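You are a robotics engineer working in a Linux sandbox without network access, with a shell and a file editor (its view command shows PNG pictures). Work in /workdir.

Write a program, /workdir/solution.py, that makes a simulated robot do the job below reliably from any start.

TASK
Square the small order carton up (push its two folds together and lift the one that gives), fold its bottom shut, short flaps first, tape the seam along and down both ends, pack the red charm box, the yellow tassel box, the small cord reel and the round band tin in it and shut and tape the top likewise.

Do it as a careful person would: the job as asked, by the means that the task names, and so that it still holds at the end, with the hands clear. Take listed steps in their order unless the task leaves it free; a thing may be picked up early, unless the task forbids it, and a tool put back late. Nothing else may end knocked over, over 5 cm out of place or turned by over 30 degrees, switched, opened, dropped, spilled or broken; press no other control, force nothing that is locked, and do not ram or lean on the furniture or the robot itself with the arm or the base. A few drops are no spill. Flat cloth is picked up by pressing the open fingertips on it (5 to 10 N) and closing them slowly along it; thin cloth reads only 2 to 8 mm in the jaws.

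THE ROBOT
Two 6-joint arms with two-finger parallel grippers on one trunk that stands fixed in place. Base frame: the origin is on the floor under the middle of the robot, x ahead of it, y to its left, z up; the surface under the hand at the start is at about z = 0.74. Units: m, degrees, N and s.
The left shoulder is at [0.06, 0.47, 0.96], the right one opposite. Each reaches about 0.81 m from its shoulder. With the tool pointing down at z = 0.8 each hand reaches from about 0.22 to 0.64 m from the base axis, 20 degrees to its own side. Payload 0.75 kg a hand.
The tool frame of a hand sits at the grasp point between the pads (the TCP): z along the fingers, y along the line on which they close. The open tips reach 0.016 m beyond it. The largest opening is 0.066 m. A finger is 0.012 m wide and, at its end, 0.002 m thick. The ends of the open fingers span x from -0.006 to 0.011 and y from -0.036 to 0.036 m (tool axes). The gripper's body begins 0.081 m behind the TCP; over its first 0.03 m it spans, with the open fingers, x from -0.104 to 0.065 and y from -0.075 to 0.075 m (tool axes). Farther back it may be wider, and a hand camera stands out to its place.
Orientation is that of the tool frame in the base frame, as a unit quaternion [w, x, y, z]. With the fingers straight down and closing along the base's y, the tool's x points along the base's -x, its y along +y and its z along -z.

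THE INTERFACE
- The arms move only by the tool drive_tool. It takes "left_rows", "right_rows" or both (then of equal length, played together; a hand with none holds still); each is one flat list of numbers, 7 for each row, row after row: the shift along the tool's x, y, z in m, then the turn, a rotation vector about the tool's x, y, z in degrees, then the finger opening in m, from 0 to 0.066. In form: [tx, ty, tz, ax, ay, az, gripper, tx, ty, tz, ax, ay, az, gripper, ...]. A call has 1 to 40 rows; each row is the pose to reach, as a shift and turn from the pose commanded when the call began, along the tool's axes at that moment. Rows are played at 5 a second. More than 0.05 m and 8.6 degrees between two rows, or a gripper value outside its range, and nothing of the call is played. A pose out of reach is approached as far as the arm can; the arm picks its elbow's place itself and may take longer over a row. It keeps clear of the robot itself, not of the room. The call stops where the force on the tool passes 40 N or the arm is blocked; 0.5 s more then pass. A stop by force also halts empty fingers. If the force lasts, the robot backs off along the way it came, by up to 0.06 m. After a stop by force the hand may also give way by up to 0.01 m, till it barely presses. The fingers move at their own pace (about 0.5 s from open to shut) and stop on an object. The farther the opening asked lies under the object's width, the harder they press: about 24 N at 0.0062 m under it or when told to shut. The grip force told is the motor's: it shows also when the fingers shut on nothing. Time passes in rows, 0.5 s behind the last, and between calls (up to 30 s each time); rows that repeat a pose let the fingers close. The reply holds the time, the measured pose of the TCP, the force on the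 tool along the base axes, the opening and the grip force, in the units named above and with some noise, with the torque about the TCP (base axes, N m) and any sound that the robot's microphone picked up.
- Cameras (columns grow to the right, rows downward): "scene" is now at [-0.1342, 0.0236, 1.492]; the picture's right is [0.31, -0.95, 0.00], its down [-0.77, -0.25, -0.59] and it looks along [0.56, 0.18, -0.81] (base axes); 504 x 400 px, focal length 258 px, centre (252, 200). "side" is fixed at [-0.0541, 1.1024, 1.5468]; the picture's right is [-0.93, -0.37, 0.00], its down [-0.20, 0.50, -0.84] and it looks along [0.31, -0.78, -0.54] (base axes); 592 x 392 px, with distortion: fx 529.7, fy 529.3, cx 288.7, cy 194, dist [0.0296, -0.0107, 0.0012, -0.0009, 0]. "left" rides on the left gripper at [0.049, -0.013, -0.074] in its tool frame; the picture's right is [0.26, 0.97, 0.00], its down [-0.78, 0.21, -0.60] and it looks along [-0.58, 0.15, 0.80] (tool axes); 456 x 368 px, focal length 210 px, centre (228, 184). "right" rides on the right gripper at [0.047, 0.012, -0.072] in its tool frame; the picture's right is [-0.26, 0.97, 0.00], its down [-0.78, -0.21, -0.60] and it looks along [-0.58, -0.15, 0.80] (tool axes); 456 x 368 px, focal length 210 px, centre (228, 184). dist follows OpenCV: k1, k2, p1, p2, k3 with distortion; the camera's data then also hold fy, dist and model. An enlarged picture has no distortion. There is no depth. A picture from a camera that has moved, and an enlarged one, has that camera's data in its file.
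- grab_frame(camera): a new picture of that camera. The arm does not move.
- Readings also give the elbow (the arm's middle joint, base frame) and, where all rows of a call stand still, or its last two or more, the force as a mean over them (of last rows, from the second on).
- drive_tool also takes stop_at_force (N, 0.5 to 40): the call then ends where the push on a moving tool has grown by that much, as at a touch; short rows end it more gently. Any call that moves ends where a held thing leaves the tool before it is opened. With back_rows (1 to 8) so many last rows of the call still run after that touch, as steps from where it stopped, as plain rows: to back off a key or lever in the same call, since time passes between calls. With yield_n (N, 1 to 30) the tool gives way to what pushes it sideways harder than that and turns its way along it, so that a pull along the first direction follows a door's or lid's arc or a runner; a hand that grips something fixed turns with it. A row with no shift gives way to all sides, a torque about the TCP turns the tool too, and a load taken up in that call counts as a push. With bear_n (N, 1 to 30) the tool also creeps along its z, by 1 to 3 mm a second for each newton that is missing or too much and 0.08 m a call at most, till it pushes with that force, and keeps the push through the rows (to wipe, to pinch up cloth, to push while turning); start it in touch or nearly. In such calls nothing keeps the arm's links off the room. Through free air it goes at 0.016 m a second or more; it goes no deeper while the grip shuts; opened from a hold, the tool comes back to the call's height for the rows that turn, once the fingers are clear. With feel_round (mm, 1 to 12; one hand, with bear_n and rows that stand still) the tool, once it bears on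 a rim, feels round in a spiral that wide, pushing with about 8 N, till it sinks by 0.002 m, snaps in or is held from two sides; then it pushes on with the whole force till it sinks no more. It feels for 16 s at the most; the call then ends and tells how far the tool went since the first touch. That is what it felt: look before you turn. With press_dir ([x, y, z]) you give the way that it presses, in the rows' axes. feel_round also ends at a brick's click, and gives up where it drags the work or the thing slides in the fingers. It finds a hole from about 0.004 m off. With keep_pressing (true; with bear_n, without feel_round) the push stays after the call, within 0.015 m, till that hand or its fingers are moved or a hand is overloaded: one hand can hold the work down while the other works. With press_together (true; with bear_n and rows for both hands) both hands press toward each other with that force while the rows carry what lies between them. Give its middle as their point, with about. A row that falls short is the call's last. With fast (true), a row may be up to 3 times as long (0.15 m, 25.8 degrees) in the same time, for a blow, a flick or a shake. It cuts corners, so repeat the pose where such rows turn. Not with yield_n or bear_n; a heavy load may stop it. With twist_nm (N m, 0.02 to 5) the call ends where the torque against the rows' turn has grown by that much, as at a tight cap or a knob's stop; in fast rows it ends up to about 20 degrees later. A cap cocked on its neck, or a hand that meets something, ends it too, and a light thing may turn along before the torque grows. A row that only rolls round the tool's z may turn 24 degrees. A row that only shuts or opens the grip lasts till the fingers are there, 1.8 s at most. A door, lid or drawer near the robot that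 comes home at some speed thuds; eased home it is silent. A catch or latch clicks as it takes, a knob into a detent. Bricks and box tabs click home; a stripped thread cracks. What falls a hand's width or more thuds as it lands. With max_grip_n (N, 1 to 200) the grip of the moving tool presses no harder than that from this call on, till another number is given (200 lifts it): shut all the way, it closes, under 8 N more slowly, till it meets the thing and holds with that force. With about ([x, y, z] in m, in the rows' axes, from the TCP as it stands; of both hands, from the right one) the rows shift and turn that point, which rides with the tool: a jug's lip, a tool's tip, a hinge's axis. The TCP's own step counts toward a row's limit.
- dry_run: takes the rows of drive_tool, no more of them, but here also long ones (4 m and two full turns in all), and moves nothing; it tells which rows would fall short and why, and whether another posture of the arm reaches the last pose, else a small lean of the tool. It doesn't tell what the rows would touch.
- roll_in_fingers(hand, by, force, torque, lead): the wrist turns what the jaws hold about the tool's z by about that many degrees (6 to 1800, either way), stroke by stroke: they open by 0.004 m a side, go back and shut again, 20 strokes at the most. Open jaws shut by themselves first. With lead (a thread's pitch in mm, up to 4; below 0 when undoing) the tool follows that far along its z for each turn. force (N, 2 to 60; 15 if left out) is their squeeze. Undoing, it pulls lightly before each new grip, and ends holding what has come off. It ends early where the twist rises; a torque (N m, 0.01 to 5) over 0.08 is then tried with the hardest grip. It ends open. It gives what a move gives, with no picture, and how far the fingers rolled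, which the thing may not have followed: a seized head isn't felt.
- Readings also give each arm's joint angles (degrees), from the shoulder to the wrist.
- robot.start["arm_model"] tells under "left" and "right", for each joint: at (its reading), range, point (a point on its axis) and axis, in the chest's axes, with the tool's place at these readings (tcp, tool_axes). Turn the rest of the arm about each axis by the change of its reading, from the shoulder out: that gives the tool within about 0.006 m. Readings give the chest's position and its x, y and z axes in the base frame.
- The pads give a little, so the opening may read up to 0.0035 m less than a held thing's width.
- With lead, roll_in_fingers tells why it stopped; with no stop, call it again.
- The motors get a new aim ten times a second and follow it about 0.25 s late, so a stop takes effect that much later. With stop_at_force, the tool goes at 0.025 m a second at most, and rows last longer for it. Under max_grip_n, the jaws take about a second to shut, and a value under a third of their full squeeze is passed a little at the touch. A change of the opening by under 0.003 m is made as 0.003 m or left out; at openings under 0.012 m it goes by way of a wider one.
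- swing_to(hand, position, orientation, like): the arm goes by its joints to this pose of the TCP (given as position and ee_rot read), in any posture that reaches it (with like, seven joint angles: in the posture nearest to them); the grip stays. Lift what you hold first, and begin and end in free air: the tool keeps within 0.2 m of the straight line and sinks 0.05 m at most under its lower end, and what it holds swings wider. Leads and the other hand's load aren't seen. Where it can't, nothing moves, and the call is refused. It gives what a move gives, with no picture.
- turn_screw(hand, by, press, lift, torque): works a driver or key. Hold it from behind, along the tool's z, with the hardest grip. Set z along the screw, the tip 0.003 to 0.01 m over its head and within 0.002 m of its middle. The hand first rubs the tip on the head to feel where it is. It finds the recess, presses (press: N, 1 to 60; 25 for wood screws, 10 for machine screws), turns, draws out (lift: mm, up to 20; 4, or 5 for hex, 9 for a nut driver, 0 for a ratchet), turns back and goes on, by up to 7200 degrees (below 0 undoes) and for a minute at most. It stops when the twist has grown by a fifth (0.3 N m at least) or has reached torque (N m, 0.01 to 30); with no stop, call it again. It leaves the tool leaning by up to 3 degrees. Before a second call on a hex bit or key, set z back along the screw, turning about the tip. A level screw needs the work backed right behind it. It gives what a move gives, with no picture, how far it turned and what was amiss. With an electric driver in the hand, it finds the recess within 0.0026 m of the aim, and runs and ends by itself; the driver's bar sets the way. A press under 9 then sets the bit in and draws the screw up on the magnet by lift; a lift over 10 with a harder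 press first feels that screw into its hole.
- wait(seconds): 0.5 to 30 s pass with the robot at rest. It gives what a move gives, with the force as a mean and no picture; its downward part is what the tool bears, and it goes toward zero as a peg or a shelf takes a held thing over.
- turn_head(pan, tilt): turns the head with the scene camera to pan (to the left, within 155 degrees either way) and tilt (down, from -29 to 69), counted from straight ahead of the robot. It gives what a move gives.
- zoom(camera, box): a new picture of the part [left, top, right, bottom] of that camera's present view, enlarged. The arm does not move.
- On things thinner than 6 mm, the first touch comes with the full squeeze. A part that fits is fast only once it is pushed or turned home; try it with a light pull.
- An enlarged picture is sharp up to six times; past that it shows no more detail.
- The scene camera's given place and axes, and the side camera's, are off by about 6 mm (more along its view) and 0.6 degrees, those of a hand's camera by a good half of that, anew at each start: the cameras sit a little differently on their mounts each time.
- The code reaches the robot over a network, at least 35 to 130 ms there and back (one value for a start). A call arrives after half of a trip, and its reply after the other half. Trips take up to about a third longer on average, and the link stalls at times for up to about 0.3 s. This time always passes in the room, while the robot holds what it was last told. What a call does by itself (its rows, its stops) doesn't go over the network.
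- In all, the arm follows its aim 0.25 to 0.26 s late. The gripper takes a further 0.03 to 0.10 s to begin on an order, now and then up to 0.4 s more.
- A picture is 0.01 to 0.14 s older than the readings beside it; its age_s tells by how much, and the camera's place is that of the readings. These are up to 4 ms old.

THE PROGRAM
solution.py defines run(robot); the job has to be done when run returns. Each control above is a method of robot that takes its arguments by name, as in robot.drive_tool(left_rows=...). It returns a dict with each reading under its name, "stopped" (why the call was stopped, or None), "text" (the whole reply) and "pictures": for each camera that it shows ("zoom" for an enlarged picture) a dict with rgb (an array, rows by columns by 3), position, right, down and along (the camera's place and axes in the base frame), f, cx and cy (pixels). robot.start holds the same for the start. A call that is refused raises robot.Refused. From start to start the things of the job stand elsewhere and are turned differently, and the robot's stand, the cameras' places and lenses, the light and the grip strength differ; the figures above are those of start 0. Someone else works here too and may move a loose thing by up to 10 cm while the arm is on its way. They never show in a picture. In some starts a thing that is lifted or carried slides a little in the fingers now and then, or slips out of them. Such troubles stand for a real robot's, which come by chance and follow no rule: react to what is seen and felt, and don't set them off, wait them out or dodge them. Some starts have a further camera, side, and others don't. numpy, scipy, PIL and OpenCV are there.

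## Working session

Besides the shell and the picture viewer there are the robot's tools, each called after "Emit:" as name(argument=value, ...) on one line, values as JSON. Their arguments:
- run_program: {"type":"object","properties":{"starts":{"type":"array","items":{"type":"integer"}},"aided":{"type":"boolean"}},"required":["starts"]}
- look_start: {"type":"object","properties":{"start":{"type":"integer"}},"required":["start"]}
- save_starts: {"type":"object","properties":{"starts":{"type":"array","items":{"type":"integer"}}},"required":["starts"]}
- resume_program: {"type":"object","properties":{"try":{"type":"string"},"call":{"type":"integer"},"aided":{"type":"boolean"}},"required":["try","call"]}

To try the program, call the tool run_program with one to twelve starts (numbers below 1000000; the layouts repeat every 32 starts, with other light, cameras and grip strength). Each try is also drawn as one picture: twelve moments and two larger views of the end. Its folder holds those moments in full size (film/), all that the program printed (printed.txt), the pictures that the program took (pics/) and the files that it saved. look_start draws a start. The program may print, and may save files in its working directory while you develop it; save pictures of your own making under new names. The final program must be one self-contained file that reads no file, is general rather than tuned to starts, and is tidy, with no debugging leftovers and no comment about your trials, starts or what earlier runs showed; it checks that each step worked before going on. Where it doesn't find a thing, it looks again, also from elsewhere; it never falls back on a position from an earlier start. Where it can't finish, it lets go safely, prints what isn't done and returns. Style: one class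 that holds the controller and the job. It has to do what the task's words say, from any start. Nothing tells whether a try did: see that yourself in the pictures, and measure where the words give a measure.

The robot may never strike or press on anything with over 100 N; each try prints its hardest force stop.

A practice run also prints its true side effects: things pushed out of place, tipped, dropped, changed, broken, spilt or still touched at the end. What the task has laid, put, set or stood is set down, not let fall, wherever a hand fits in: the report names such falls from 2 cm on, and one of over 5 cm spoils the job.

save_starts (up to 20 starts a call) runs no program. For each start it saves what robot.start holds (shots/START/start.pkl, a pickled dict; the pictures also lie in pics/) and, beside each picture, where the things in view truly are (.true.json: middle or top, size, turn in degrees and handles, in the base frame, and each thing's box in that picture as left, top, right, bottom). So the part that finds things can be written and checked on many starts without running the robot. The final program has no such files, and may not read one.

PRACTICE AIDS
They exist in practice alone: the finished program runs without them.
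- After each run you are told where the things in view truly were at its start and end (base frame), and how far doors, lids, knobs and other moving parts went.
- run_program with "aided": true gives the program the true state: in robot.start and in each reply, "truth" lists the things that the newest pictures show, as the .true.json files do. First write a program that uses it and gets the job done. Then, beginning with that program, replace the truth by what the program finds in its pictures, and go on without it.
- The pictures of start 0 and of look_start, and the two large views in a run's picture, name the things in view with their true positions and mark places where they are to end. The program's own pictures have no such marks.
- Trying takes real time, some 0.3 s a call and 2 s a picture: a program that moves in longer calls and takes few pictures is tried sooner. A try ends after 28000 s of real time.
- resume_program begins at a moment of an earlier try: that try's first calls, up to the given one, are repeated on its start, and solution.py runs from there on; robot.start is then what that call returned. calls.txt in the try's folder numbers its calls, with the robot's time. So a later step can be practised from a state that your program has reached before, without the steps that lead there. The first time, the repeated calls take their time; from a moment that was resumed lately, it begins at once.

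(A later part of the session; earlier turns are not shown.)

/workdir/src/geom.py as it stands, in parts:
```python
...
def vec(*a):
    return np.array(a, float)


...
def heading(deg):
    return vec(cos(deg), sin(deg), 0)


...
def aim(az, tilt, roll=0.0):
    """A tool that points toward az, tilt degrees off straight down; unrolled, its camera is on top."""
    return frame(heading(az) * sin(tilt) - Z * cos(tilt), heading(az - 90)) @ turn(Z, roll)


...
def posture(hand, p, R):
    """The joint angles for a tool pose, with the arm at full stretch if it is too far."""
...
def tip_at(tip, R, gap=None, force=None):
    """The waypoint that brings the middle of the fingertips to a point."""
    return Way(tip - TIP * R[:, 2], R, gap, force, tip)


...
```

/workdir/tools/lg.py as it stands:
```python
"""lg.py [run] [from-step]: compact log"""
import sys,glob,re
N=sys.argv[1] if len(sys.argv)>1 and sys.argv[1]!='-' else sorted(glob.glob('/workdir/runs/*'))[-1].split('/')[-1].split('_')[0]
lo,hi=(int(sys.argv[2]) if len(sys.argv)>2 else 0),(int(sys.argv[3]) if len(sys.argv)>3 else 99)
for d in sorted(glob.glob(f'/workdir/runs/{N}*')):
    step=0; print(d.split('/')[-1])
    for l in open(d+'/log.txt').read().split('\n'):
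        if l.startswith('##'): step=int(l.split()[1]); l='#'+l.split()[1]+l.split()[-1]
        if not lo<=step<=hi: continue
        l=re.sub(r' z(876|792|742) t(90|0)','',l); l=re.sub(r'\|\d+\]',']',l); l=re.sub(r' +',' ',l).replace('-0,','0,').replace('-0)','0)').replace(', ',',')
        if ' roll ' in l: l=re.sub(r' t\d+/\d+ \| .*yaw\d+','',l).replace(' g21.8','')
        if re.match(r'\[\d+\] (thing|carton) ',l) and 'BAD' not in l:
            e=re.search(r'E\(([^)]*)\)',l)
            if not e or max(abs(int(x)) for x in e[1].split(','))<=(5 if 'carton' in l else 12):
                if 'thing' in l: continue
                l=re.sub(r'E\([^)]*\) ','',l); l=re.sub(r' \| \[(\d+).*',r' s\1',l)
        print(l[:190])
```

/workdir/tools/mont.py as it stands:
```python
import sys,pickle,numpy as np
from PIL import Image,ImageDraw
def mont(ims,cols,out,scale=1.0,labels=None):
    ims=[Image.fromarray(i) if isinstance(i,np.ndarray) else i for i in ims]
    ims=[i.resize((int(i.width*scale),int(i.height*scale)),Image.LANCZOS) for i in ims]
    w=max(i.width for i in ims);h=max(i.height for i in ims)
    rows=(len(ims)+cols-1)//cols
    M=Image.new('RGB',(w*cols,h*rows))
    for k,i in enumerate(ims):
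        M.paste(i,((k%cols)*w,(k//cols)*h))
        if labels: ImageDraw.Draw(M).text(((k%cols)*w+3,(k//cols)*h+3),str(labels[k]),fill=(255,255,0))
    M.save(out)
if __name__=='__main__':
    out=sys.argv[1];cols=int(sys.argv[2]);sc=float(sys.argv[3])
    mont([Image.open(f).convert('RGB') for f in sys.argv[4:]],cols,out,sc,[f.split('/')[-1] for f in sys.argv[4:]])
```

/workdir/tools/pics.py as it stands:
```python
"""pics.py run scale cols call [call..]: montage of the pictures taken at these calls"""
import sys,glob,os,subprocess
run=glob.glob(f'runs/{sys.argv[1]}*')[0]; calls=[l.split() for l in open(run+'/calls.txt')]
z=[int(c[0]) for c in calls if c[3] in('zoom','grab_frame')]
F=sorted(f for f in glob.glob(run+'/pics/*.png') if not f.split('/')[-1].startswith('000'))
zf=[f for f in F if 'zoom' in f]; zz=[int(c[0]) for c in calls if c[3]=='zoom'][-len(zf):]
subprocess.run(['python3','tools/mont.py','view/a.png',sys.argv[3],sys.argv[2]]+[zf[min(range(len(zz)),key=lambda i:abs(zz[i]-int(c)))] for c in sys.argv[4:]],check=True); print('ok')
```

Emit:
run_program(starts=[3,24,13,6], aided=true)

```text
start 3: the program ran to its end; ended at 583 s after 332 calls; force stops 0; side effects: none; picture: runs/072_start3/film.png
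truly, at the start (base frame, m): small order carton middle [0.482, 0.085, 0.742], turned -90.0 degrees; red charm box middle [0.385, 0.302, 0.758], turned 31.0 degrees; small order carton inside top [0.437, 0.085, 0.828], turned -90.0 degrees; yellow tassel box middle [0.58, 0.335, 0.756], turned -119.0 degrees; small cord reel middle [0.578, -0.247, 0.759], turned -15.0 degrees; round band tin middle [0.444, -0.256, 0.755], turned 23.0 degrees; small order carton back bottom flap middle [0.388, -0.085, 0.752], turned to 0.0 degrees (shut 90.0, open 0.0); small order carton back wall middle [0.482, -0.085, 0.752], turned to 178.0 degrees (shut 90.0, open 0.0); small order carton left bottom flap middle [0.392, 0.12, 0.749], turned to 0.0 degrees (shut 90.0, open 0.0); small order carton left wall middle [0.482, 0.12, 0.749], turned to 2.0 degrees (shut 90.0, open 0.0); small order carton front bottom flap middle [0.388, 0.085, 0.742], turned to 0.0 degrees (shut 90.0, open 0.0); small order carton left top flap middle [0.572, 0.12, 0.749], turned to 0.0 degrees (shut 90.0, open 0.0); small order carton back top flap middle [0.576, -0.085, 0.752], turned to 0.0 degrees (shut 90.0, open 0.0); small order carton front top flap middle [0.576, 0.085, 0.742], turned to 0.0 degrees (shut 90.0, open 0.0); red tape gun middle [0.511, -0.388, 0.769], turned 5.0 degrees; white yarn cone middle [0.757, 0.5, 0.807], turned 90.0 degrees
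truly, at the end (base frame, m): small order carton middle [0.347, -0.16, 0.876], turned -29.0 degrees; red charm box middle [0.385, 0.302, 0.758], turned 31.0 degrees; small order carton inside top [0.389, -0.084, 0.921], turned -29.0 degrees; yellow tassel box middle [0.58, 0.335, 0.756], turned -119.0 degrees; small cord reel middle [0.578, -0.247, 0.759], turned -15.0 degrees; round band tin middle [0.324, -0.286, 0.755], turned 29.0 degrees; small order carton front bottom flap middle [0.368, -0.122, 0.927], turned to 90.2 degrees (shut 90.0, open 0.0); small order carton right bottom flap middle [0.462, -0.123, 0.919], turned to 96.1 degrees (shut 90.0, open 0.0); small order carton right wall middle [0.499, -0.145, 0.876], turned to 87.7 degrees (shut 90.0, open 0.0); small order carton left bottom flap middle [0.323, -0.049, 0.92], turned to 93.8 degrees (shut 90.0, open 0.0); red tape gun middle [0.511, -0.406, 0.769], turned -17.0 degrees; small order carton back bottom flap middle [0.416, -0.049, 0.927], turned to 90.4 degrees (shut 90.0, open 0.0); small order carton front top flap middle [0.348, -0.159, 0.783], turned to 1.7 degrees (shut 90.0, open 0.0)
truly, parts that move: small order carton back bottom flap turns from 90 (shut) to 0 (open) degrees: 0 at the start, 0 to 90.4 on the way, 90.4 at the end; small order carton back wall turns from 90 (shut) to 0 (open) degrees: 178 at the start, 45 to 178 on the way, 92.3 at the end; small order carton left bottom flap turns from 90 (shut) to 0 (open) degrees: 0 at the start, 0 to 153.9 on the way, 93.8 at the end; small order carton left wall turns from 90 (shut) to 0 (open) degrees: 2 at the start, 2 to 135 on the way, 87.7 at the end; small order carton front bottom flap turns from 90 (shut) to 0 (open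) degrees: 0 at the start, 0 to 90.4 on the way, 90.2 at the end; small order carton left top flap turns from 90 (shut) to 0 (open) degrees: 0 at the start, 0 to 0.4 on the way, 0.4 at the end; small order carton back top flap turns from 90 (shut) to 0 (open) degrees: 0 at the start, -2.9 to 2.2 on the way, 0.2 at the end; small order carton front top flap turns from 90 (shut) to 0 (open) degrees: 0 at the start, -0.3 to 4.8 on the way, 1.7 at the end

start 24: the program ran to its end; ended at 623 s after 366 calls; force stops 0; side effects: order gun is still touched; picture: runs/072_start24/film.png
truly, at the start (base frame, m): small order carton middle [0.482, -0.065, 0.742], turned -90.0 degrees; red charm box middle [0.353, 0.168, 0.758], turned 125.0 degrees; small order carton inside top [0.437, -0.065, 0.828], turned -90.0 degrees; yellow tassel box middle [0.481, 0.173, 0.756], turned 112.0 degrees; small cord reel middle [0.327, -0.412, 0.759], turned -28.0 degrees; round band tin middle [0.586, -0.407, 0.755], turned 59.0 degrees; small order carton left bottom flap middle [0.392, -0.03, 0.749], turned to 0.0 degrees (shut 90.0, open 0.0); small order carton front bottom flap middle [0.388, -0.065, 0.742], turned to 0.0 degrees (shut 90.0, open 0.0); small order carton left wall middle [0.482, -0.03, 0.749], turned to 2.0 degrees (shut 90.0, open 0.0); small order carton left top flap middle [0.572, -0.03, 0.749], turned to 0.0 degrees (shut 90.0, open 0.0); small order carton back bottom flap middle [0.388, -0.235, 0.752], turned to 0.0 degrees (shut 90.0, open 0.0); small order carton back wall middle [0.482, -0.235, 0.752], turned to 178.0 degrees (shut 90.0, open 0.0); small order carton front top flap middle [0.576, -0.065, 0.742], turned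 to 0.0 degrees (shut 90.0, open 0.0); small order carton back top flap middle [0.576, -0.235, 0.752], turned to 0.0 degrees (shut 90.0, open 0.0); red tape gun middle [0.511, -0.538, 0.769], turned 5.0 degrees
truly, at the end (base frame, m): small order carton middle [0.344, -0.174, 0.876], turned -28.0 degrees; red charm box middle [0.352, 0.253, 0.758], turned 125.0 degrees; small order carton inside top [0.385, -0.098, 0.921], turned -28.0 degrees; yellow tassel box middle [0.518, 0.195, 0.756], turned 112.0 degrees; small cord reel middle [0.327, -0.412, 0.759], turned -28.0 degrees; round band tin middle [0.586, -0.407, 0.755], turned 59.0 degrees; red tape gun middle [0.221, -0.342, 1.357], turned 80.0 degrees
truly, parts that move: small order carton left bottom flap turns from 90 (shut) to 0 (open) degrees: 0 at the start, 0 to 159.1 on the way, 96.8 at the end; small order carton front bottom flap turns from 90 (shut) to 0 (open) degrees: 0 at the start, 0 to 90.7 on the way, 90.4 at the end; small order carton left wall turns from 90 (shut) to 0 (open) degrees: 2 at the start, 2 to 135 on the way, 87.7 at the end; small order carton left top flap turns from 90 (shut) to 0 (open) degrees: 0 at the start, 0 to 0 on the way, 0 at the end; small order carton back bottom flap turns from 90 (shut) to 0 (open) degrees: 0 at the start, 0 to 90.4 on the way, 90.2 at the end; small order carton back wall turns from 90 (shut) to 0 (open) degrees: 178 at the start, 45 to 178 on the way, 92.3 at the end; small order carton front top flap turns from 90 (shut) to 0 (open) degrees: 0 at the start, -0.1 to 5.4 on the way, 1.6 at the end; small order carton back top flap turns from 90 (shut) to 0 (open) degrees: 0 at the start, -2.3 to 6.8 on the way, 0.7 at the end

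start 13: the program ran to its end; ended at 183 s after 142 calls; force stops 3, the hardest at 45 N; side effects: none; picture: runs/072_start13/film.png
truly, at the start (base frame, m): small order carton middle [0.39, 0.114, 0.742], turned -79.0 degrees; red charm box middle [0.389, 0.304, 0.758], turned 25.0 degrees; small order carton inside top [0.346, 0.105, 0.828], turned -79.0 degrees; yellow tassel box middle [0.441, 0.459, 0.756], turned -27.0 degrees; small cord reel middle [0.359, -0.315, 0.759], turned -93.0 degrees; round band tin middle [0.447, -0.239, 0.755], turned -118.0 degrees; small order carton back bottom flap middle [0.332, -0.071, 0.752], turned to 0.0 degrees (shut 90.0, open 0.0); small order carton back wall middle [0.424, -0.052, 0.752], turned to 178.0 degrees (shut 90.0, open 0.0); small order carton front bottom flap middle [0.298, 0.096, 0.742], turned to 0.0 degrees (shut 90.0, open 0.0); small order carton left bottom flap middle [0.295, 0.131, 0.749], turned to 0.0 degrees (shut 90.0, open 0.0); small order carton left wall middle [0.383, 0.149, 0.749], turned to 2.0 degrees (shut 90.0, open 0.0); small order carton left top flap middle [0.471, 0.166, 0.749], turned to 0.0 degrees (shut 90.0, open 0.0); small order carton back top flap middle [0.516, -0.034, 0.752], turned to 0.0 degrees (shut 90.0, open 0.0); small order carton front top flap middle [0.482, 0.133, 0.742], turned to 0.0 degrees (shut 90.0, open 0.0)
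truly, at the end (base frame, m): small order carton middle [0.39, 0.114, 0.742], turned -79.0 degrees; red charm box middle [0.384, 0.326, 0.758], turned 25.0 degrees; small order carton inside top [0.346, 0.105, 0.828], turned -79.0 degrees; yellow tassel box middle [0.441, 0.459, 0.756], turned -27.0 degrees; small cord reel middle [0.311, -0.292, 0.759], turned -74.0 degrees; round band tin middle [0.461, -0.268, 0.755], turned 178.0 degrees; small order carton left wall middle [0.383, 0.149, 0.749], turned to 2.0 degrees (shut 90.0, open 0.0); small order carton back wall middle [0.424, -0.052, 0.752], turned to 178.0 degrees (shut 90.0, open 0.0); small order carton left bottom flap middle [0.295, 0.131, 0.749], turned to 0.0 degrees (shut 90.0, open 0.0); small order carton left top flap middle [0.471, 0.166, 0.749], turned to 0.0 degrees (shut 90.0, open 0.0); small order carton right bottom flap middle [0.342, -0.105, 0.745], turned to -0.0 degrees (shut 90.0, open 0.0); small order carton back top flap middle [0.516, -0.034, 0.752], turned to 0.0 degrees (shut 90.0, open 0.0); small order carton front bottom flap middle [0.298, 0.096, 0.742], turned to 0.0 degrees (shut 90.0, open 0.0); small order carton front top flap middle [0.482, 0.133, 0.742], turned to 0.0 degrees (shut 90.0, open 0.0); small order carton back bottom flap middle [0.332, -0.071, 0.752], turned to 0.0 degrees (shut 90.0, open 0.0); red tape gun middle [0.444, -0.428, 0.769], turned -1.0 degrees
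truly, parts that move: small order carton back bottom flap turns from 90 (shut) to 0 (open) degrees: 0 at the start, 0 to 0 on the way, 0 at the end; small order carton back wall turns from 90 (shut) to 0 (open) degrees: 178 at the start, 178 to 178 on the way, 178 at the end; small order carton front bottom flap turns from 90 (shut) to 0 (open) degrees: 0 at the start, 0 to 0 on the way, 0 at the end; small order carton left bottom flap turns from 90 (shut) to 0 (open) degrees: 0 at the start, 0 to 0 on the way, 0 at the end; small order carton left wall turns from 90 (shut) to 0 (open) degrees: 2 at the start, 2 to 2 on the way, 2 at the end; small order carton left top flap turns from 90 (shut) to 0 (open) degrees: 0 at the start, 0 to 0 on the way, 0 at the end; small order carton back top flap turns from 90 (shut) to 0 (open) degrees: 0 at the start, 0 to 0 on the way, 0 at the end; small order carton front top flap turns from 90 (shut) to 0 (open) degrees: 0 at the start, 0 to 0 on the way, 0 at the end

start 6: the program ran to its end; ended at 497 s after 272 calls; force stops 0; side effects: none; picture: runs/072_start6/film.png
truly, at the start (base frame, m): small order carton middle [0.466, -0.043, 0.742], turned -82.0 degrees; red charm box middle [0.368, 0.224, 0.758], turned 154.0 degrees; small order carton inside top [0.422, -0.049, 0.828], turned -82.0 degrees; yellow tassel box middle [0.508, 0.327, 0.756], turned 67.0 degrees; small cord reel middle [0.324, -0.385, 0.759], turned 87.0 degrees; round band tin middle [0.577, -0.363, 0.755], turned -115.0 degrees; small order carton back bottom flap middle [0.397, -0.224, 0.752], turned to 0.0 degrees (shut 90.0, open 0.0); small order carton front bottom flap middle [0.373, -0.056, 0.742],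 turned to 0.0 degrees (shut 90.0, open 0.0); small order carton left bottom flap middle [0.372, -0.02, 0.749], turned to 0.0 degrees (shut 90.0, open 0.0); small order carton back wall middle [0.49, -0.211, 0.752], turned to 178.0 degrees (shut 90.0, open 0.0); small order carton left wall middle [0.461, -0.008, 0.749], turned to 2.0 degrees (shut 90.0, open 0.0); small order carton back top flap middle [0.582, -0.198, 0.752], turned to 0.0 degrees (shut 90.0, open 0.0); small order carton front top flap middle [0.559, -0.03, 0.742], turned to 0.0 degrees (shut 90.0, open 0.0); small order carton left top flap middle [0.551, 0.004, 0.749], turned to 0.0 degrees (shut 90.0, open 0.0)
truly, at the end (base frame, m): small order carton middle [0.42, 0.028, 0.742], turned -84.0 degrees; red charm box middle [0.366, 0.246, 0.758], turned 154.0 degrees; small order carton inside top [0.376, 0.023, 0.828], turned -84.0 degrees; yellow tassel box middle [0.508, 0.327, 0.756], turned 67.0 degrees; small cord reel middle [0.324, -0.385, 0.759], turned 87.0 degrees; round band tin middle [0.624, -0.389, 0.755], turned -113.0 degrees; small order carton left wall middle [0.407, 0.146, 0.829], turned to 87.7 degrees (shut 90.0, open 0.0); small order carton left top flap middle [0.497, 0.156, 0.829], turned to -1.1 degrees (shut 90.0, open 0.0); red tape gun middle [0.507, -0.5, 0.769], turned 5.0 degrees; small order carton left bottom flap middle [0.368, 0.098, 0.827], turned to 93.8 degrees (shut 90.0, open 0.0); small order carton right wall middle [0.434, -0.096, 0.829], turned to 87.7 degrees (shut 90.0, open 0.0); small order carton back wall middle [0.421, 0.021, 0.915], turned to 92.3 degrees (shut 90.0, open 0.0)
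truly, parts that move: small order carton back bottom flap turns from 90 (shut) to 0 (open) degrees: 0 at the start, 0 to 90.5 on the way, 90 at the end; small order carton front bottom flap turns from 90 (shut) to 0 (open) degrees: 0 at the start, 0 to 90.6 on the way, 90.3 at the end; small order carton left bottom flap turns from 90 (shut) to 0 (open) degrees: 0 at the start, 0 to 158 on the way, 93.8 at the end; small order carton back wall turns from 90 (shut) to 0 (open) degrees: 178 at the start, 45 to 178 on the way, 92.3 at the end; small order carton left wall turns from 90 (shut) to 0 (open) degrees: 2 at the start, 2 to 135 on the way, 87.7 at the end; small order carton back top flap turns from 90 (shut) to 0 (open) degrees: 0 at the start, -1.8 to 1.6 on the way, 0.5 at the end; small order carton front top flap turns from 90 (shut) to 0 (open) degrees: 0 at the start, -0.3 to 15.4 on the way, 3.3 at the end; small order carton left top flap turns from 90 (shut) to 0 (open) degrees: 0 at the start, -1.2 to 0 on the way, -1.1 at the end
```

```bash
cd /workdir && python3 tools/sum.py
```

```text
072_start13 head -2,-1,0 -0.4 edge 0.23 wall -0.67 asidecharm asideband asidecord 
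  2@99 STOP 110 stopped in row 6 (left hand): the force on the tool passed its limit at 40 N (the readings are from
  
  2@99 STOP 126 stopped in row 4 (left hand): the force on the tool passed its limit at 45 N (the readings are from
  
  2@99 STOP 141 stopped in row 5 (left hand): the force on the tool passed its limit at 41 N (the readings are from
  
  2@99 FAILED RuntimeError('dev stop') ['attempt:600', 'note:1363']
  END 2@99 
  
072_start24 head 0,1,0 -0.2 edge 0.28 wall -0.78 asidetassel asidecharm 2:w78 3:w89 4:L97,R97,w90 6:F53,L97,N53,R97,w88 
  7@169 !TROUBLE the tape does not cover the seam and the near end
  
  7@169 TEXT 285 right hand out of reach, approached as far as the arm can: row 17 (row 17: the arm can't take that pose from this posture; short b
  
  7@169 !TROUBLE the robot refused drive_tool: row 1 steps farther than a row can; nothing moved
  
  7@169 TEXT 363 right hand out of reach, approached as far as the arm can: row 17 (row 17: the arm can't take that pose from this posture; short b
  
  7@169 !TROUBLE the robot refused drive_tool: row 1 steps farther than a row can; nothing moved
  
  7@169 FAILED RuntimeError('dev stop') ['attempt:600', 'note:1363']
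  END 7@169 
  
072_start3 head -3,-1,0 -0.4 edge 0.28 wall -0.63 asideband 2:w80 3:w88 4:L94,R96,w88 6:F53,L94,N53,R96,w88 
  7@150 !TROUBLE the tape does not cover the seam and the near end
  
  7@150 !TROUBLE the tape does not cover the seam and the near end
  
  7@150 !TROUBLE the tape does not cover the seam and the near end
  
  7@150 FAILED RuntimeError('dev stop') ['attempt:600', 'note:1363']
  END 7@150 
  
072_start6 head 0,-1,0 -0.6 edge 0.23 wall -0.75 asidecharm 2:w80 3:w90 4:L109,R109,w88 6:F53,L97,N53,R98,w88 <8@231 267 2% E(-7,120,0) wall88 L-1 R-0 F0 d(-2,-50) yaw96 | [90, 0, -1]> 
  9@267 !TROUBLE the left hand cannot reach its place
  <9@267 270 2% E(-7,120,0) wall88 L-1 d(7,-120) yaw96 | [90, 0, -1]> 
  9@267 !TROUBLE the left hand cannot reach its place
  <9@267 271 2% E(-7,120,0) wall88 L-1 d(7,-120) yaw96 | [90, 0, -1]> 
  9@267 !TROUBLE the left hand cannot reach its place
  
  9@267 FAILED RuntimeError('dev stop') ['attempt:600', 'note:1363']
  END 9@267 
  
```

```bash
cd /workdir && python3 tools/lg.py 072_start13 2 2 | cut -c1-150; python3 tools/lg.py 072_start3 7 7 | grep -v carton | cut -c1-130 | head -34; python3 tools/lg.py 072_start6 8 8 | tail -9
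```

```text
072_start13
#2@99
[102] carton 2% wall2 s4
[107] touch 0.744: L e(0,0,0) F(-2,3,13) g40 R e(-2,0,-3) F(-1,-1,0) g66 | wall2
[109] touch 0.739: L e(0,0,0) F(-1,1,8) g40 R e(0,0,0) F(-5,-4,9) g66 | wall2
 STOP 110 stopped in row 6 (left hand): the force on the tool passed its limit at 40 N (the readings are from 
!TROUBLE stopped in row 6 (left hand): the force on the tool passed its limit at 40 N (the readings
[115] carton 2% s4
[118] carton 2% wall2 s4
[123] touch 0.744: L e(0,0,0) F(-6,6,15) g41 R e(-1,0,-1) F(0,1,1) g66 | wall2
[125] touch 0.739: L e(0,0,0) F(-6,6,19) g41 R e(0,0,0) F(-3,0,10) g66 | wall2
 STOP 126 stopped in row 4 (left hand): the force on the tool passed its limit at 45 N (the readings are from 
!TROUBLE stopped in row 4 (left hand): the force on the tool passed its limit at 45 N (the readings
[131] carton 2% s4
[134] carton 2% wall2 s4
[138] touch 0.744: L e(0,0,0) F(-4,4,16) g40 R e(0,0,-1) F(0,0,1) g66 | wall2
[140] touch 0.739: L e(0,0,0) F(-3,4,15) g40 R e(0,0,0) F(-4,-2,10) g66 | wall2
 STOP 141 stopped in row 5 (left hand): the force on the tool passed its limit at 41 N (the readings are from 
!TROUBLE stopped in row 5 (left hand): the force on the tool passed its limit at 41 N (the readings
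[142] end : L e(0,0,0) F(1,0,0) g40 R e(0,0,0) F(-3,-2,8) g66 | wall2
FAILED RuntimeError('dev stop') ['attempt:600','note:1363']

072_start3
#7@150
[156] tent : L e(-2,3,1) F(0,-1,14) g45 R e(-2,-1,1) F(0,2,-1) g0 | wall88 L94 N87 F90 d(2,1) yaw150
[167] at tape: L e(-2,3,1) F(1,-2,14) g45 R e(0,0,-1) F(0,0,2) g44 | wall88 L94 N87 F90 d(2,1) yaw150
[170] gripped tape: L e(-2,3,1) F(1,-2,13) g45 R e(0,3,0) F(-2,0,5) g23 | wall88 L94 N87 F90 d(2,1) yaw150
 roller [-1,0,-5] [3,1,2] 0.07
 gun centre off -7,-3,-3
[181] roll (-0.106,0.036) read(-113,2,38) F(-3,5,-2) g21.9 gun(-6,-3,-2) rip,rip
[184] roll (-0.106,0.008) read(-105,1,12) F(-1,1,2) g21.9 gun(-5,-3,-2)
[186] roll (-0.025,0.008) read(-26,2,8) F(-1,2,3) g21.9 gun(-6,-4,-3) rip
[191] roll (0.108,0.008) read(89,6,2) F(-1,0,7) g22.8 gun(-12,-4,0) rip,rip,rip,rip
[193] roll (0.15,-0.025) read(167,-4,-32) F(-1,0,-4) g21.9 gun(-10,-8,-1) rip
[197] roll (0.134,-0.07) read(111,2,-50) F(4,0,-2) g22.2 gun(-10,-9,-1)
[199] roll (0.13,0.1) read(123,2,110) F(0,1,-6) g22.2 gun(-8,-8,-2) snap
 taped [21,20,19,19,18,17,14,11,6,3,1,2,1]
!TROUBLE the tape does not cover the seam and the near end
[217] tent : L e(-5,4,0) F(-1,1,13) g46 | wall88 L94 N90 F90 R96 d(2,0) yaw151
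[229] at tape: L e(-5,4,0) F(-1,1,13) g46 R e(-1,2,-2) F(-1,0,0) g44 | wall88 L94 N90 F90 R96 d(2,0) yaw151
[232] gripped tape: L e(-4,4,0) F(-1,1,13) g46 R e(-1,3,-2) F(-2,-1,4) g22 | wall88 L94 N90 F90 R96 d(2,0) yaw151
 roller [1,-1,-1] [3,0,0] 0.08
 gun centre off -6,-3,-1
[242] roll (-0.106,0.036) read(-102,1,27) F(-3,5,-2) g21.9 gun(-3,-4,0) rip
[245] roll (-0.106,0.008) read(-107,-1,14) F(0,0,-3) g21.9 gun(-3,-3,0)
[247] roll (-0.025,0.008) read(-30,4,8) F(-2,4,5) g21.9 gun(-3,-4,2) rip,rip,rip
[252] roll (0.108,0.008) read(88,4,2) F(-1,-2,7) g23.1 gun(-10,-4,3) rip,rip,rip
[254] roll (0.15,-0.025) read(171,-3,-39) F(0,-1,-3) g21.9 gun(-6,-9,0) rip
[258] roll (0.134,-0.07) read(108,1,-45) F(4,0,-2) g23.1 gun(-5,-11,1) rip,rip
[260] roll (0.13,0.1) read(121,-1,107) F(0,1,-4) g22.8 gun(-3,-10,-1) snap
 taped [21,20,20,19,18,17,14,11,7,4,20,19,18]
!TROUBLE the tape does not cover the seam and the near end
[278] tent : L e(-4,1,1) F(-1,0,11) g46 | wall88 L94 N90 F90 R96 d(1,1) yaw151
[289] at tape: L e(-4,1,1) F(-1,1,11) g46 R e(0,-1,5) F(-1,0,1) g44 | wall88 L94 N90 F90 R96 d(1,1) yaw151
[292] gripped tape: L e(-4,1,1) F(0,0,11) g46 R e(0,1,5) F(-2,0,4) g22 | wall88 L94 N90 F90 R96 d(1,1) yaw151
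 roller [1,9,30] [3,-10,9] 0.11
[246] carton 2% wall88 L97 R98 N90 F90 d(6,-11) yaw101 s91
[250] carton 2% E(-3,6,-1) wall88 L97 R98 N90 F90 d(2,-5) yaw101 | [91,90,90]
[254] clamped : L e(3,3,-3) F(-4,15,2) g60 R e(2,-2,0) F(4,-14,-2) g0 | wall88 R98 L97 F90 N90 d(0,-5) yaw100 z880 t90
[256] clamped : L e(-2,-1,-2) F(-1,10,-2) g60 R e(1,-2,0) F(3,-11,-4) g0 | wall88 L97 R98 F90 N90 d(2,-7) yaw101 z923 t89
[258] clamped : L e(0,-2,-1) F(1,6,-2) g60 R e(6,-1,2) F(-2,-10,0) g0 | wall88 R98 L97 F90 N90 d(107,21) yaw102 z961 t89
[260] clamped : L e(-5,-3,-1) F(-1,8,-3) g60 R e(9,-2,3) F(1,-9,0) g0 | wall88 L96 R98 N90 F90 d(101,45) yaw97 z909 t61
[262] clamped : L e(1,-3,0) F(0,10,0) g60 R e(7,-3,0) F(3,-8,-3) g0 | wall88 L94 R96 F90 N90 d(89,163) yaw89 z895 t29
[264] clamped : L e(6,0,3) F(-2,10,4) g60 R e(-4,6,5) F(-2,-8,0) g0 | wall88 R-0 L-1 F4 d(18,-36) yaw83 z767 t27
[267] carton 2% E(-7,120,0) wall88 L-1 R-0 F0 d(-2,-50) yaw96 | [90,0,-1]
```

```bash
cd /workdir && python3 tools/lg.py 072_start24 7 7 | grep -v carton | cut -c1-130 | head -30; grep TEXT runs/072_start24/log.txt | head -1
```

```text
072_start24
#7@169
[175] tent : L e(0,3,4) F(1,-2,8) g44 R e(-2,1,0) F(0,1,-1) g0 | wall88 L97 N90 F90 R97 d(6,-2) yaw151 z877 t90
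[186] at tape: L e(1,4,4) F(2,-2,10) g44 R e(1,0,3) F(0,-1,2) g44 | wall88 L97 N90 F90 d(6,-1) yaw151
[189] gripped tape: L e(1,4,3) F(2,-2,10) g45 R e(2,-2,2) F(0,0,6) g23 | wall88 L97 N90 F90 d(6,-1) yaw151
 roller [-3,0,-11] [-1,2,1] 0.08
 gun centre off -4,1,-8
[201] roll (-0.106,0.036) read(-107,2,31) F(-4,5,-1) gun(0,1,-7) z877 t90 rip
[204] roll (-0.106,0.008) read(-106,4,18) F(-3,2,8) gun(0,1,-6) rip
[206] roll (-0.025,0.008) read(-27,1,18) F(-1,2,4) gun(0,1,-7) rip,rip
[211] roll (0.108,0.008) read(94,1,8) F(-3,-3,4) gun(-4,4,-6) rip,rip,rip
[213] roll (0.15,-0.025) read(164,0,-26) F(1,1,-2) gun(0,3,-7)
[217] roll (0.134,-0.07) read(122,2,-54) F(5,0,-2) g25.0 gun(3,-3,-3) snap,rip
[219] roll (0.13,0.1) read(125,-1,106) F(-1,0,-6) g23.5 gun(6,-2,-6) snap
 taped [19,19,18,18,17,15,14,11,1,1,1,21,21]
!TROUBLE the tape does not cover the seam and the near end
[238] tent : L e(-4,1,4) F(-1,1,12) g46 | wall88 L97 N90 F90 R97 d(2,-4) yaw151
[251] at tape: L e(-4,1,4) F(0,-1,10) g46 R e(4,-1,8) F(-1,1,1) g44 | wall88 L97 N90 F90 d(2,-4) yaw151
[254] gripped tape: L e(-4,1,4) F(1,-1,10) g46 R e(4,-2,8) F(0,0,4) g22 | wall88 L97 N90 F90 d(2,-4) yaw151
 roller [0,-7,-23] [-2,4,-1] 0.07
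 gun centre off 5,1,-15
[263] roll (-0.106,0.036) read(-106,2,31) F(-3,6,-2) gun(7,1,-14) rip
[267] roll (-0.106,0.008) read(-112,4,21) F(-3,2,7) gun(8,0,-14) rip
[269] roll (-0.025,0.008) read(-32,3,23) F(-3,3,5) gun(8,1,-15) rip
[274] roll (0.108,0.008) read(96,1,12) F(-1,-2,4) gun(4,4,-15) rip,rip,rip
[276] roll (0.15,-0.025) read(158,-2,-30) F(0,0,-3) gun(3,4,-17) rip
[280] roll (0.134,-0.07) read(124,2,-56) F(9,0,-2) g25.0 gun(5,-3,-13) snap,rip
[282] roll (0.13,0.1) read(126,-1,102) F(0,1,-6) g23.3 gun(9,-1,-14) snap
 TEXT 285 right hand out of reach,approached as far as the arm can: row 17 (row 17: the arm can't take that pose from this posture
!TROUBLE the robot refused drive_tool: row 1 steps farther than a row can; nothing moved
   TEXT 285 right hand out of reach, approached as far as the arm can: row 17 (row 17: the arm can't take that pose from this posture; short b
```

```bash
cd /workdir && python3 tools/pics.py 072_start6 .8 3 254 256 258 260 262 264
```

```text
ok
```

View /workdir/view/a.png

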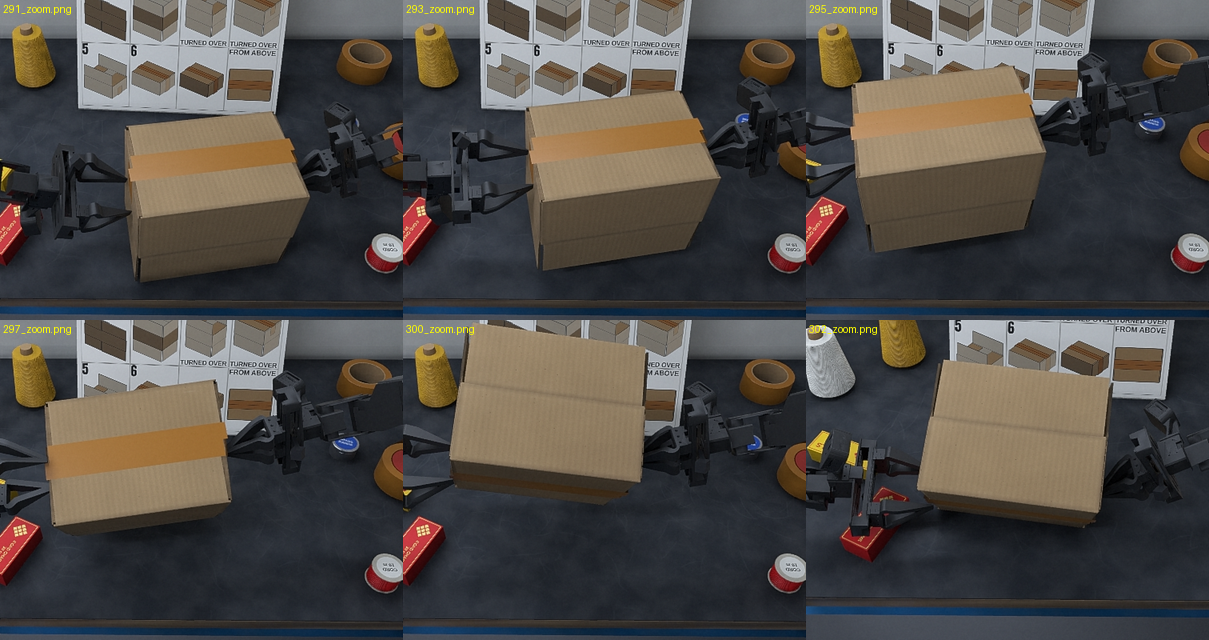

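```bash
cd /workdir && cat tools/offline.py | head -70; python3 - <<'E'
exec(open('/workdir/src/geom.py').read())
for c,z,tilt in ((vec(.385,.025,0),.96,80),(vec(.385,-.085,0),.845,72),(vec(.385,.025,0),.82,63),(vec(.48,-.15,0),.86,78),(vec(.31,.1,0),.86,78)):
    tip=c+z*Z-heading(100)*.125
    print([posture('right',*tip_at(tip,aim(100,tilt,r))[:2]).round().astype(int).tolist()[(0 if r==0 else 5):] for r in (0,-90,180,90)])
E
```

```text
"""kinematic check of the job on the saved layouts: offline.py [layouts]"""
import sys,pickle,inspect,re
src=open('src/geom.py').read()+open('src/eye.py').read()+open('src/job.py').read().replace('#CTRL','\n'+open('src/ctrl.py').read()).replace('#SEE','')
exec(src); exec(open('tools/chk.py').read())
LAY=pickle.load(open('dev/layouts.pkl','rb'))
STEPS=('square','stand_up','slide','turn_over','fold_short_flaps','fold_near_flap','fold_far_flap','hold_flaps_shut','flare_near_flap','lay_tape','put_back','put_down','flatten','align','pack','pick','park','survey','make_room','move_aside')
ERR={}; BACK=pickle.load(open('dev/back.pkl','rb'))
ASIDE=[]
class R0:
    def __init__(s,st): s.start=dict(st)
class Off(Job):
    def __init__(s,k):
        s.T,st=LAY[k]; super().__init__(R0(st)); s.log={}; s.w={}; s.k=k
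    def call(s,name,**kw): return s.now
    def note(s,*a):
        if a[0]=='aside': ASIDE.append('%d:%s%.0f'%(s.k,a[1].split()[-2][0],100*norm(a[2]-a[3]))+('!%.0f,%.0f'%tuple(vec(*s.free_room(a[1],a[3]))*1000) if min(s.free_room(a[1],a[3])-vec(.011,.029))<0 else ''))
    def play(s,tracks,**kw):
        for h in tracks:
            g=s.goal[h]; x,y,z,w=Rotation.from_matrix(g.R).as_quat(); s.now[h+'_position']=g.p; s.now[h+'_ee_rot']=[w,x,y,z]; s.gap[h]=tracks[h][-1][2]; s.sent[h]=g[:2]
        return True
    def width(s,h):
        f=inspect.stack()[1].frame.f_locals
        return SIZE[f['name']][1] if f.get('name',GUN)!=GUN else .022
    def command(s,h,before,q,strain):
        f=sys._getframe(); names=[]
        while f: names.append(f.f_code.co_name); f=f.f_back
        step=[n for n in names if n in STEPS][0]; tr='travel' in names
        s.log.setdefault((s.stance[0]+':'+step+('/t' if tr else ''),h),[]).append((q,s.gap[h],[list(x) for x in LOAD[s.held[h].name]] if s.held[h] else [],dict(s.things),s.joints(OTHER[h])))
        return forward(h,q)
    def survey(s):
        a,b=vec(*s.T['left wall']['centre']),vec(*s.T['back wall']['centre']); s.centre=vec(*((.17*a+.24*b)/.41)[:2],TABLE); s.yaw=azimuth(a-b)
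        for n in (RED,YELLOW,REEL,TIN): s.things[n]=vec(*s.T[n]['centre']),s.T[n]['yaw']
        g=s.T.get('red tape gun',{'centre':[s.centre[0]+.03,min(s.centre[1]-.39,-.33),.769],'yaw':(s.k*7)%19-8}); s.things[GUN]=vec(*g['centre']),g['yaw']; s.leaflet=block((BACK[s.k]+.015,s.centre[1]-.22,.7),(1,s.centre[1]+.25,1.05)); s.park(*HANDS)
    def travel(s,h,way):
        try: super().travel(h,way)
        except Trouble as e:
            f=[x.function for x in inspect.stack() if x.function in STEPS][0]; ERR.setdefault((s.stance,f,str(e)),[]).append((s.k,posture(h,way.p,way.R).round().astype(int).tolist()))
            s.goal[h]=way; s.play({h:[(0,0,way.gap or 0)]})
    def touch_table(s,*a): return 0.0
    def find_carton(s): pass
    def sight_carton(s,*a): return True
    def taped(s): return True
    def attempt(s,f,*a): f()
    def retreat(s): pass
    def run(s):
        for _,f in s.plan(): f()
    def find(s,*a): pass
    def find_roller(s): pass
    def sight(s,*a): return True
FIX=dict(table=block((.1,-1,0),(1,1,.74)),plat=block((-.4,-1,0),(.18,1,.83)))
out={}
for k in [int(a) for a in sys.argv[1:]] or [k for k in range(32) if k!=27]:
    j=Off(k)
    try: j.run()
    except Trouble as e: print(k,'TROUBLE',e,[f.name for f in __import__('traceback').extract_tb(sys.exc_info()[2])][2:],j.stance)
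    for (tag,h),rows in j.log.items():
        o=out.setdefault((tag,h),{})
        def put(key,v):
            if key not in o or v<o[key][0]: o[key]=(v,k)
        for q,gap,load,things,qo in rows[::2]+rows[-1:]:
            d=np.minimum(q-LOWEST,HIGHEST-q); put('q%d'%(d.argmin()+1),d.min()) if d.min()>=3 or not put('q%d'%(d.argmin()+1),d.min()) else 0; o.setdefault('_',{}).setdefault('q%d'%(d.argmin()+1),{})[round(d.min(),6),k]=q
            p,R=forward(h,q)
            if not hasattr(j,'P'): j.P={g:np.vstack([v[::2] for n,v in parts(g,.05).items() if n!='fing']) for g in HANDS}
            C=p+j.P[h]@R.T; c,r=arm_shape(h,q,np.array(load+[[0,0,-.2,.035]]))
            for n,b in list(FIX.items())+[('leaf',j.leaflet)]+[(n.split()[-2][:4],(m,turn(Z,y),SIZE[n]/2)) for n,(m,y) in things.items()]:
                put(n,1000*min(box_distance(C,b).min(),(box_distance(c[0],b)-r)[(len(load) if n=='table' else 0):].min()))
print(*ASIDE)
for k,v in ERR.items(): print(k,len(v),v[:2])
for (tag,h),o in out.items():
    Q=o.pop('_'); bad=' '.join('%s=%.0f(%d)'%(n,v,k) +(str(Q[n][round(v,6),k].round().astype(int).tolist()).replace(' ','') if n[0]=='q' else '') for n,(v,k) in o.items() if v<(1 if n[0]=='q' else 12))
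[[23, 28, 104, 91, 74, 49], [-41], [-131], [139]]
[[9, 37, 111, 79, 75, 34], [-56], [-146], [124]]
[[26, 39, 103, 84, 60, 44], [-46], [-136], [134]]
[[-1, 48, 86, 74, 90, 45], [-45], [-135], [135]]
[[38, 38, 110, 108, 65, 31], [-59], [-149], [121]]
```

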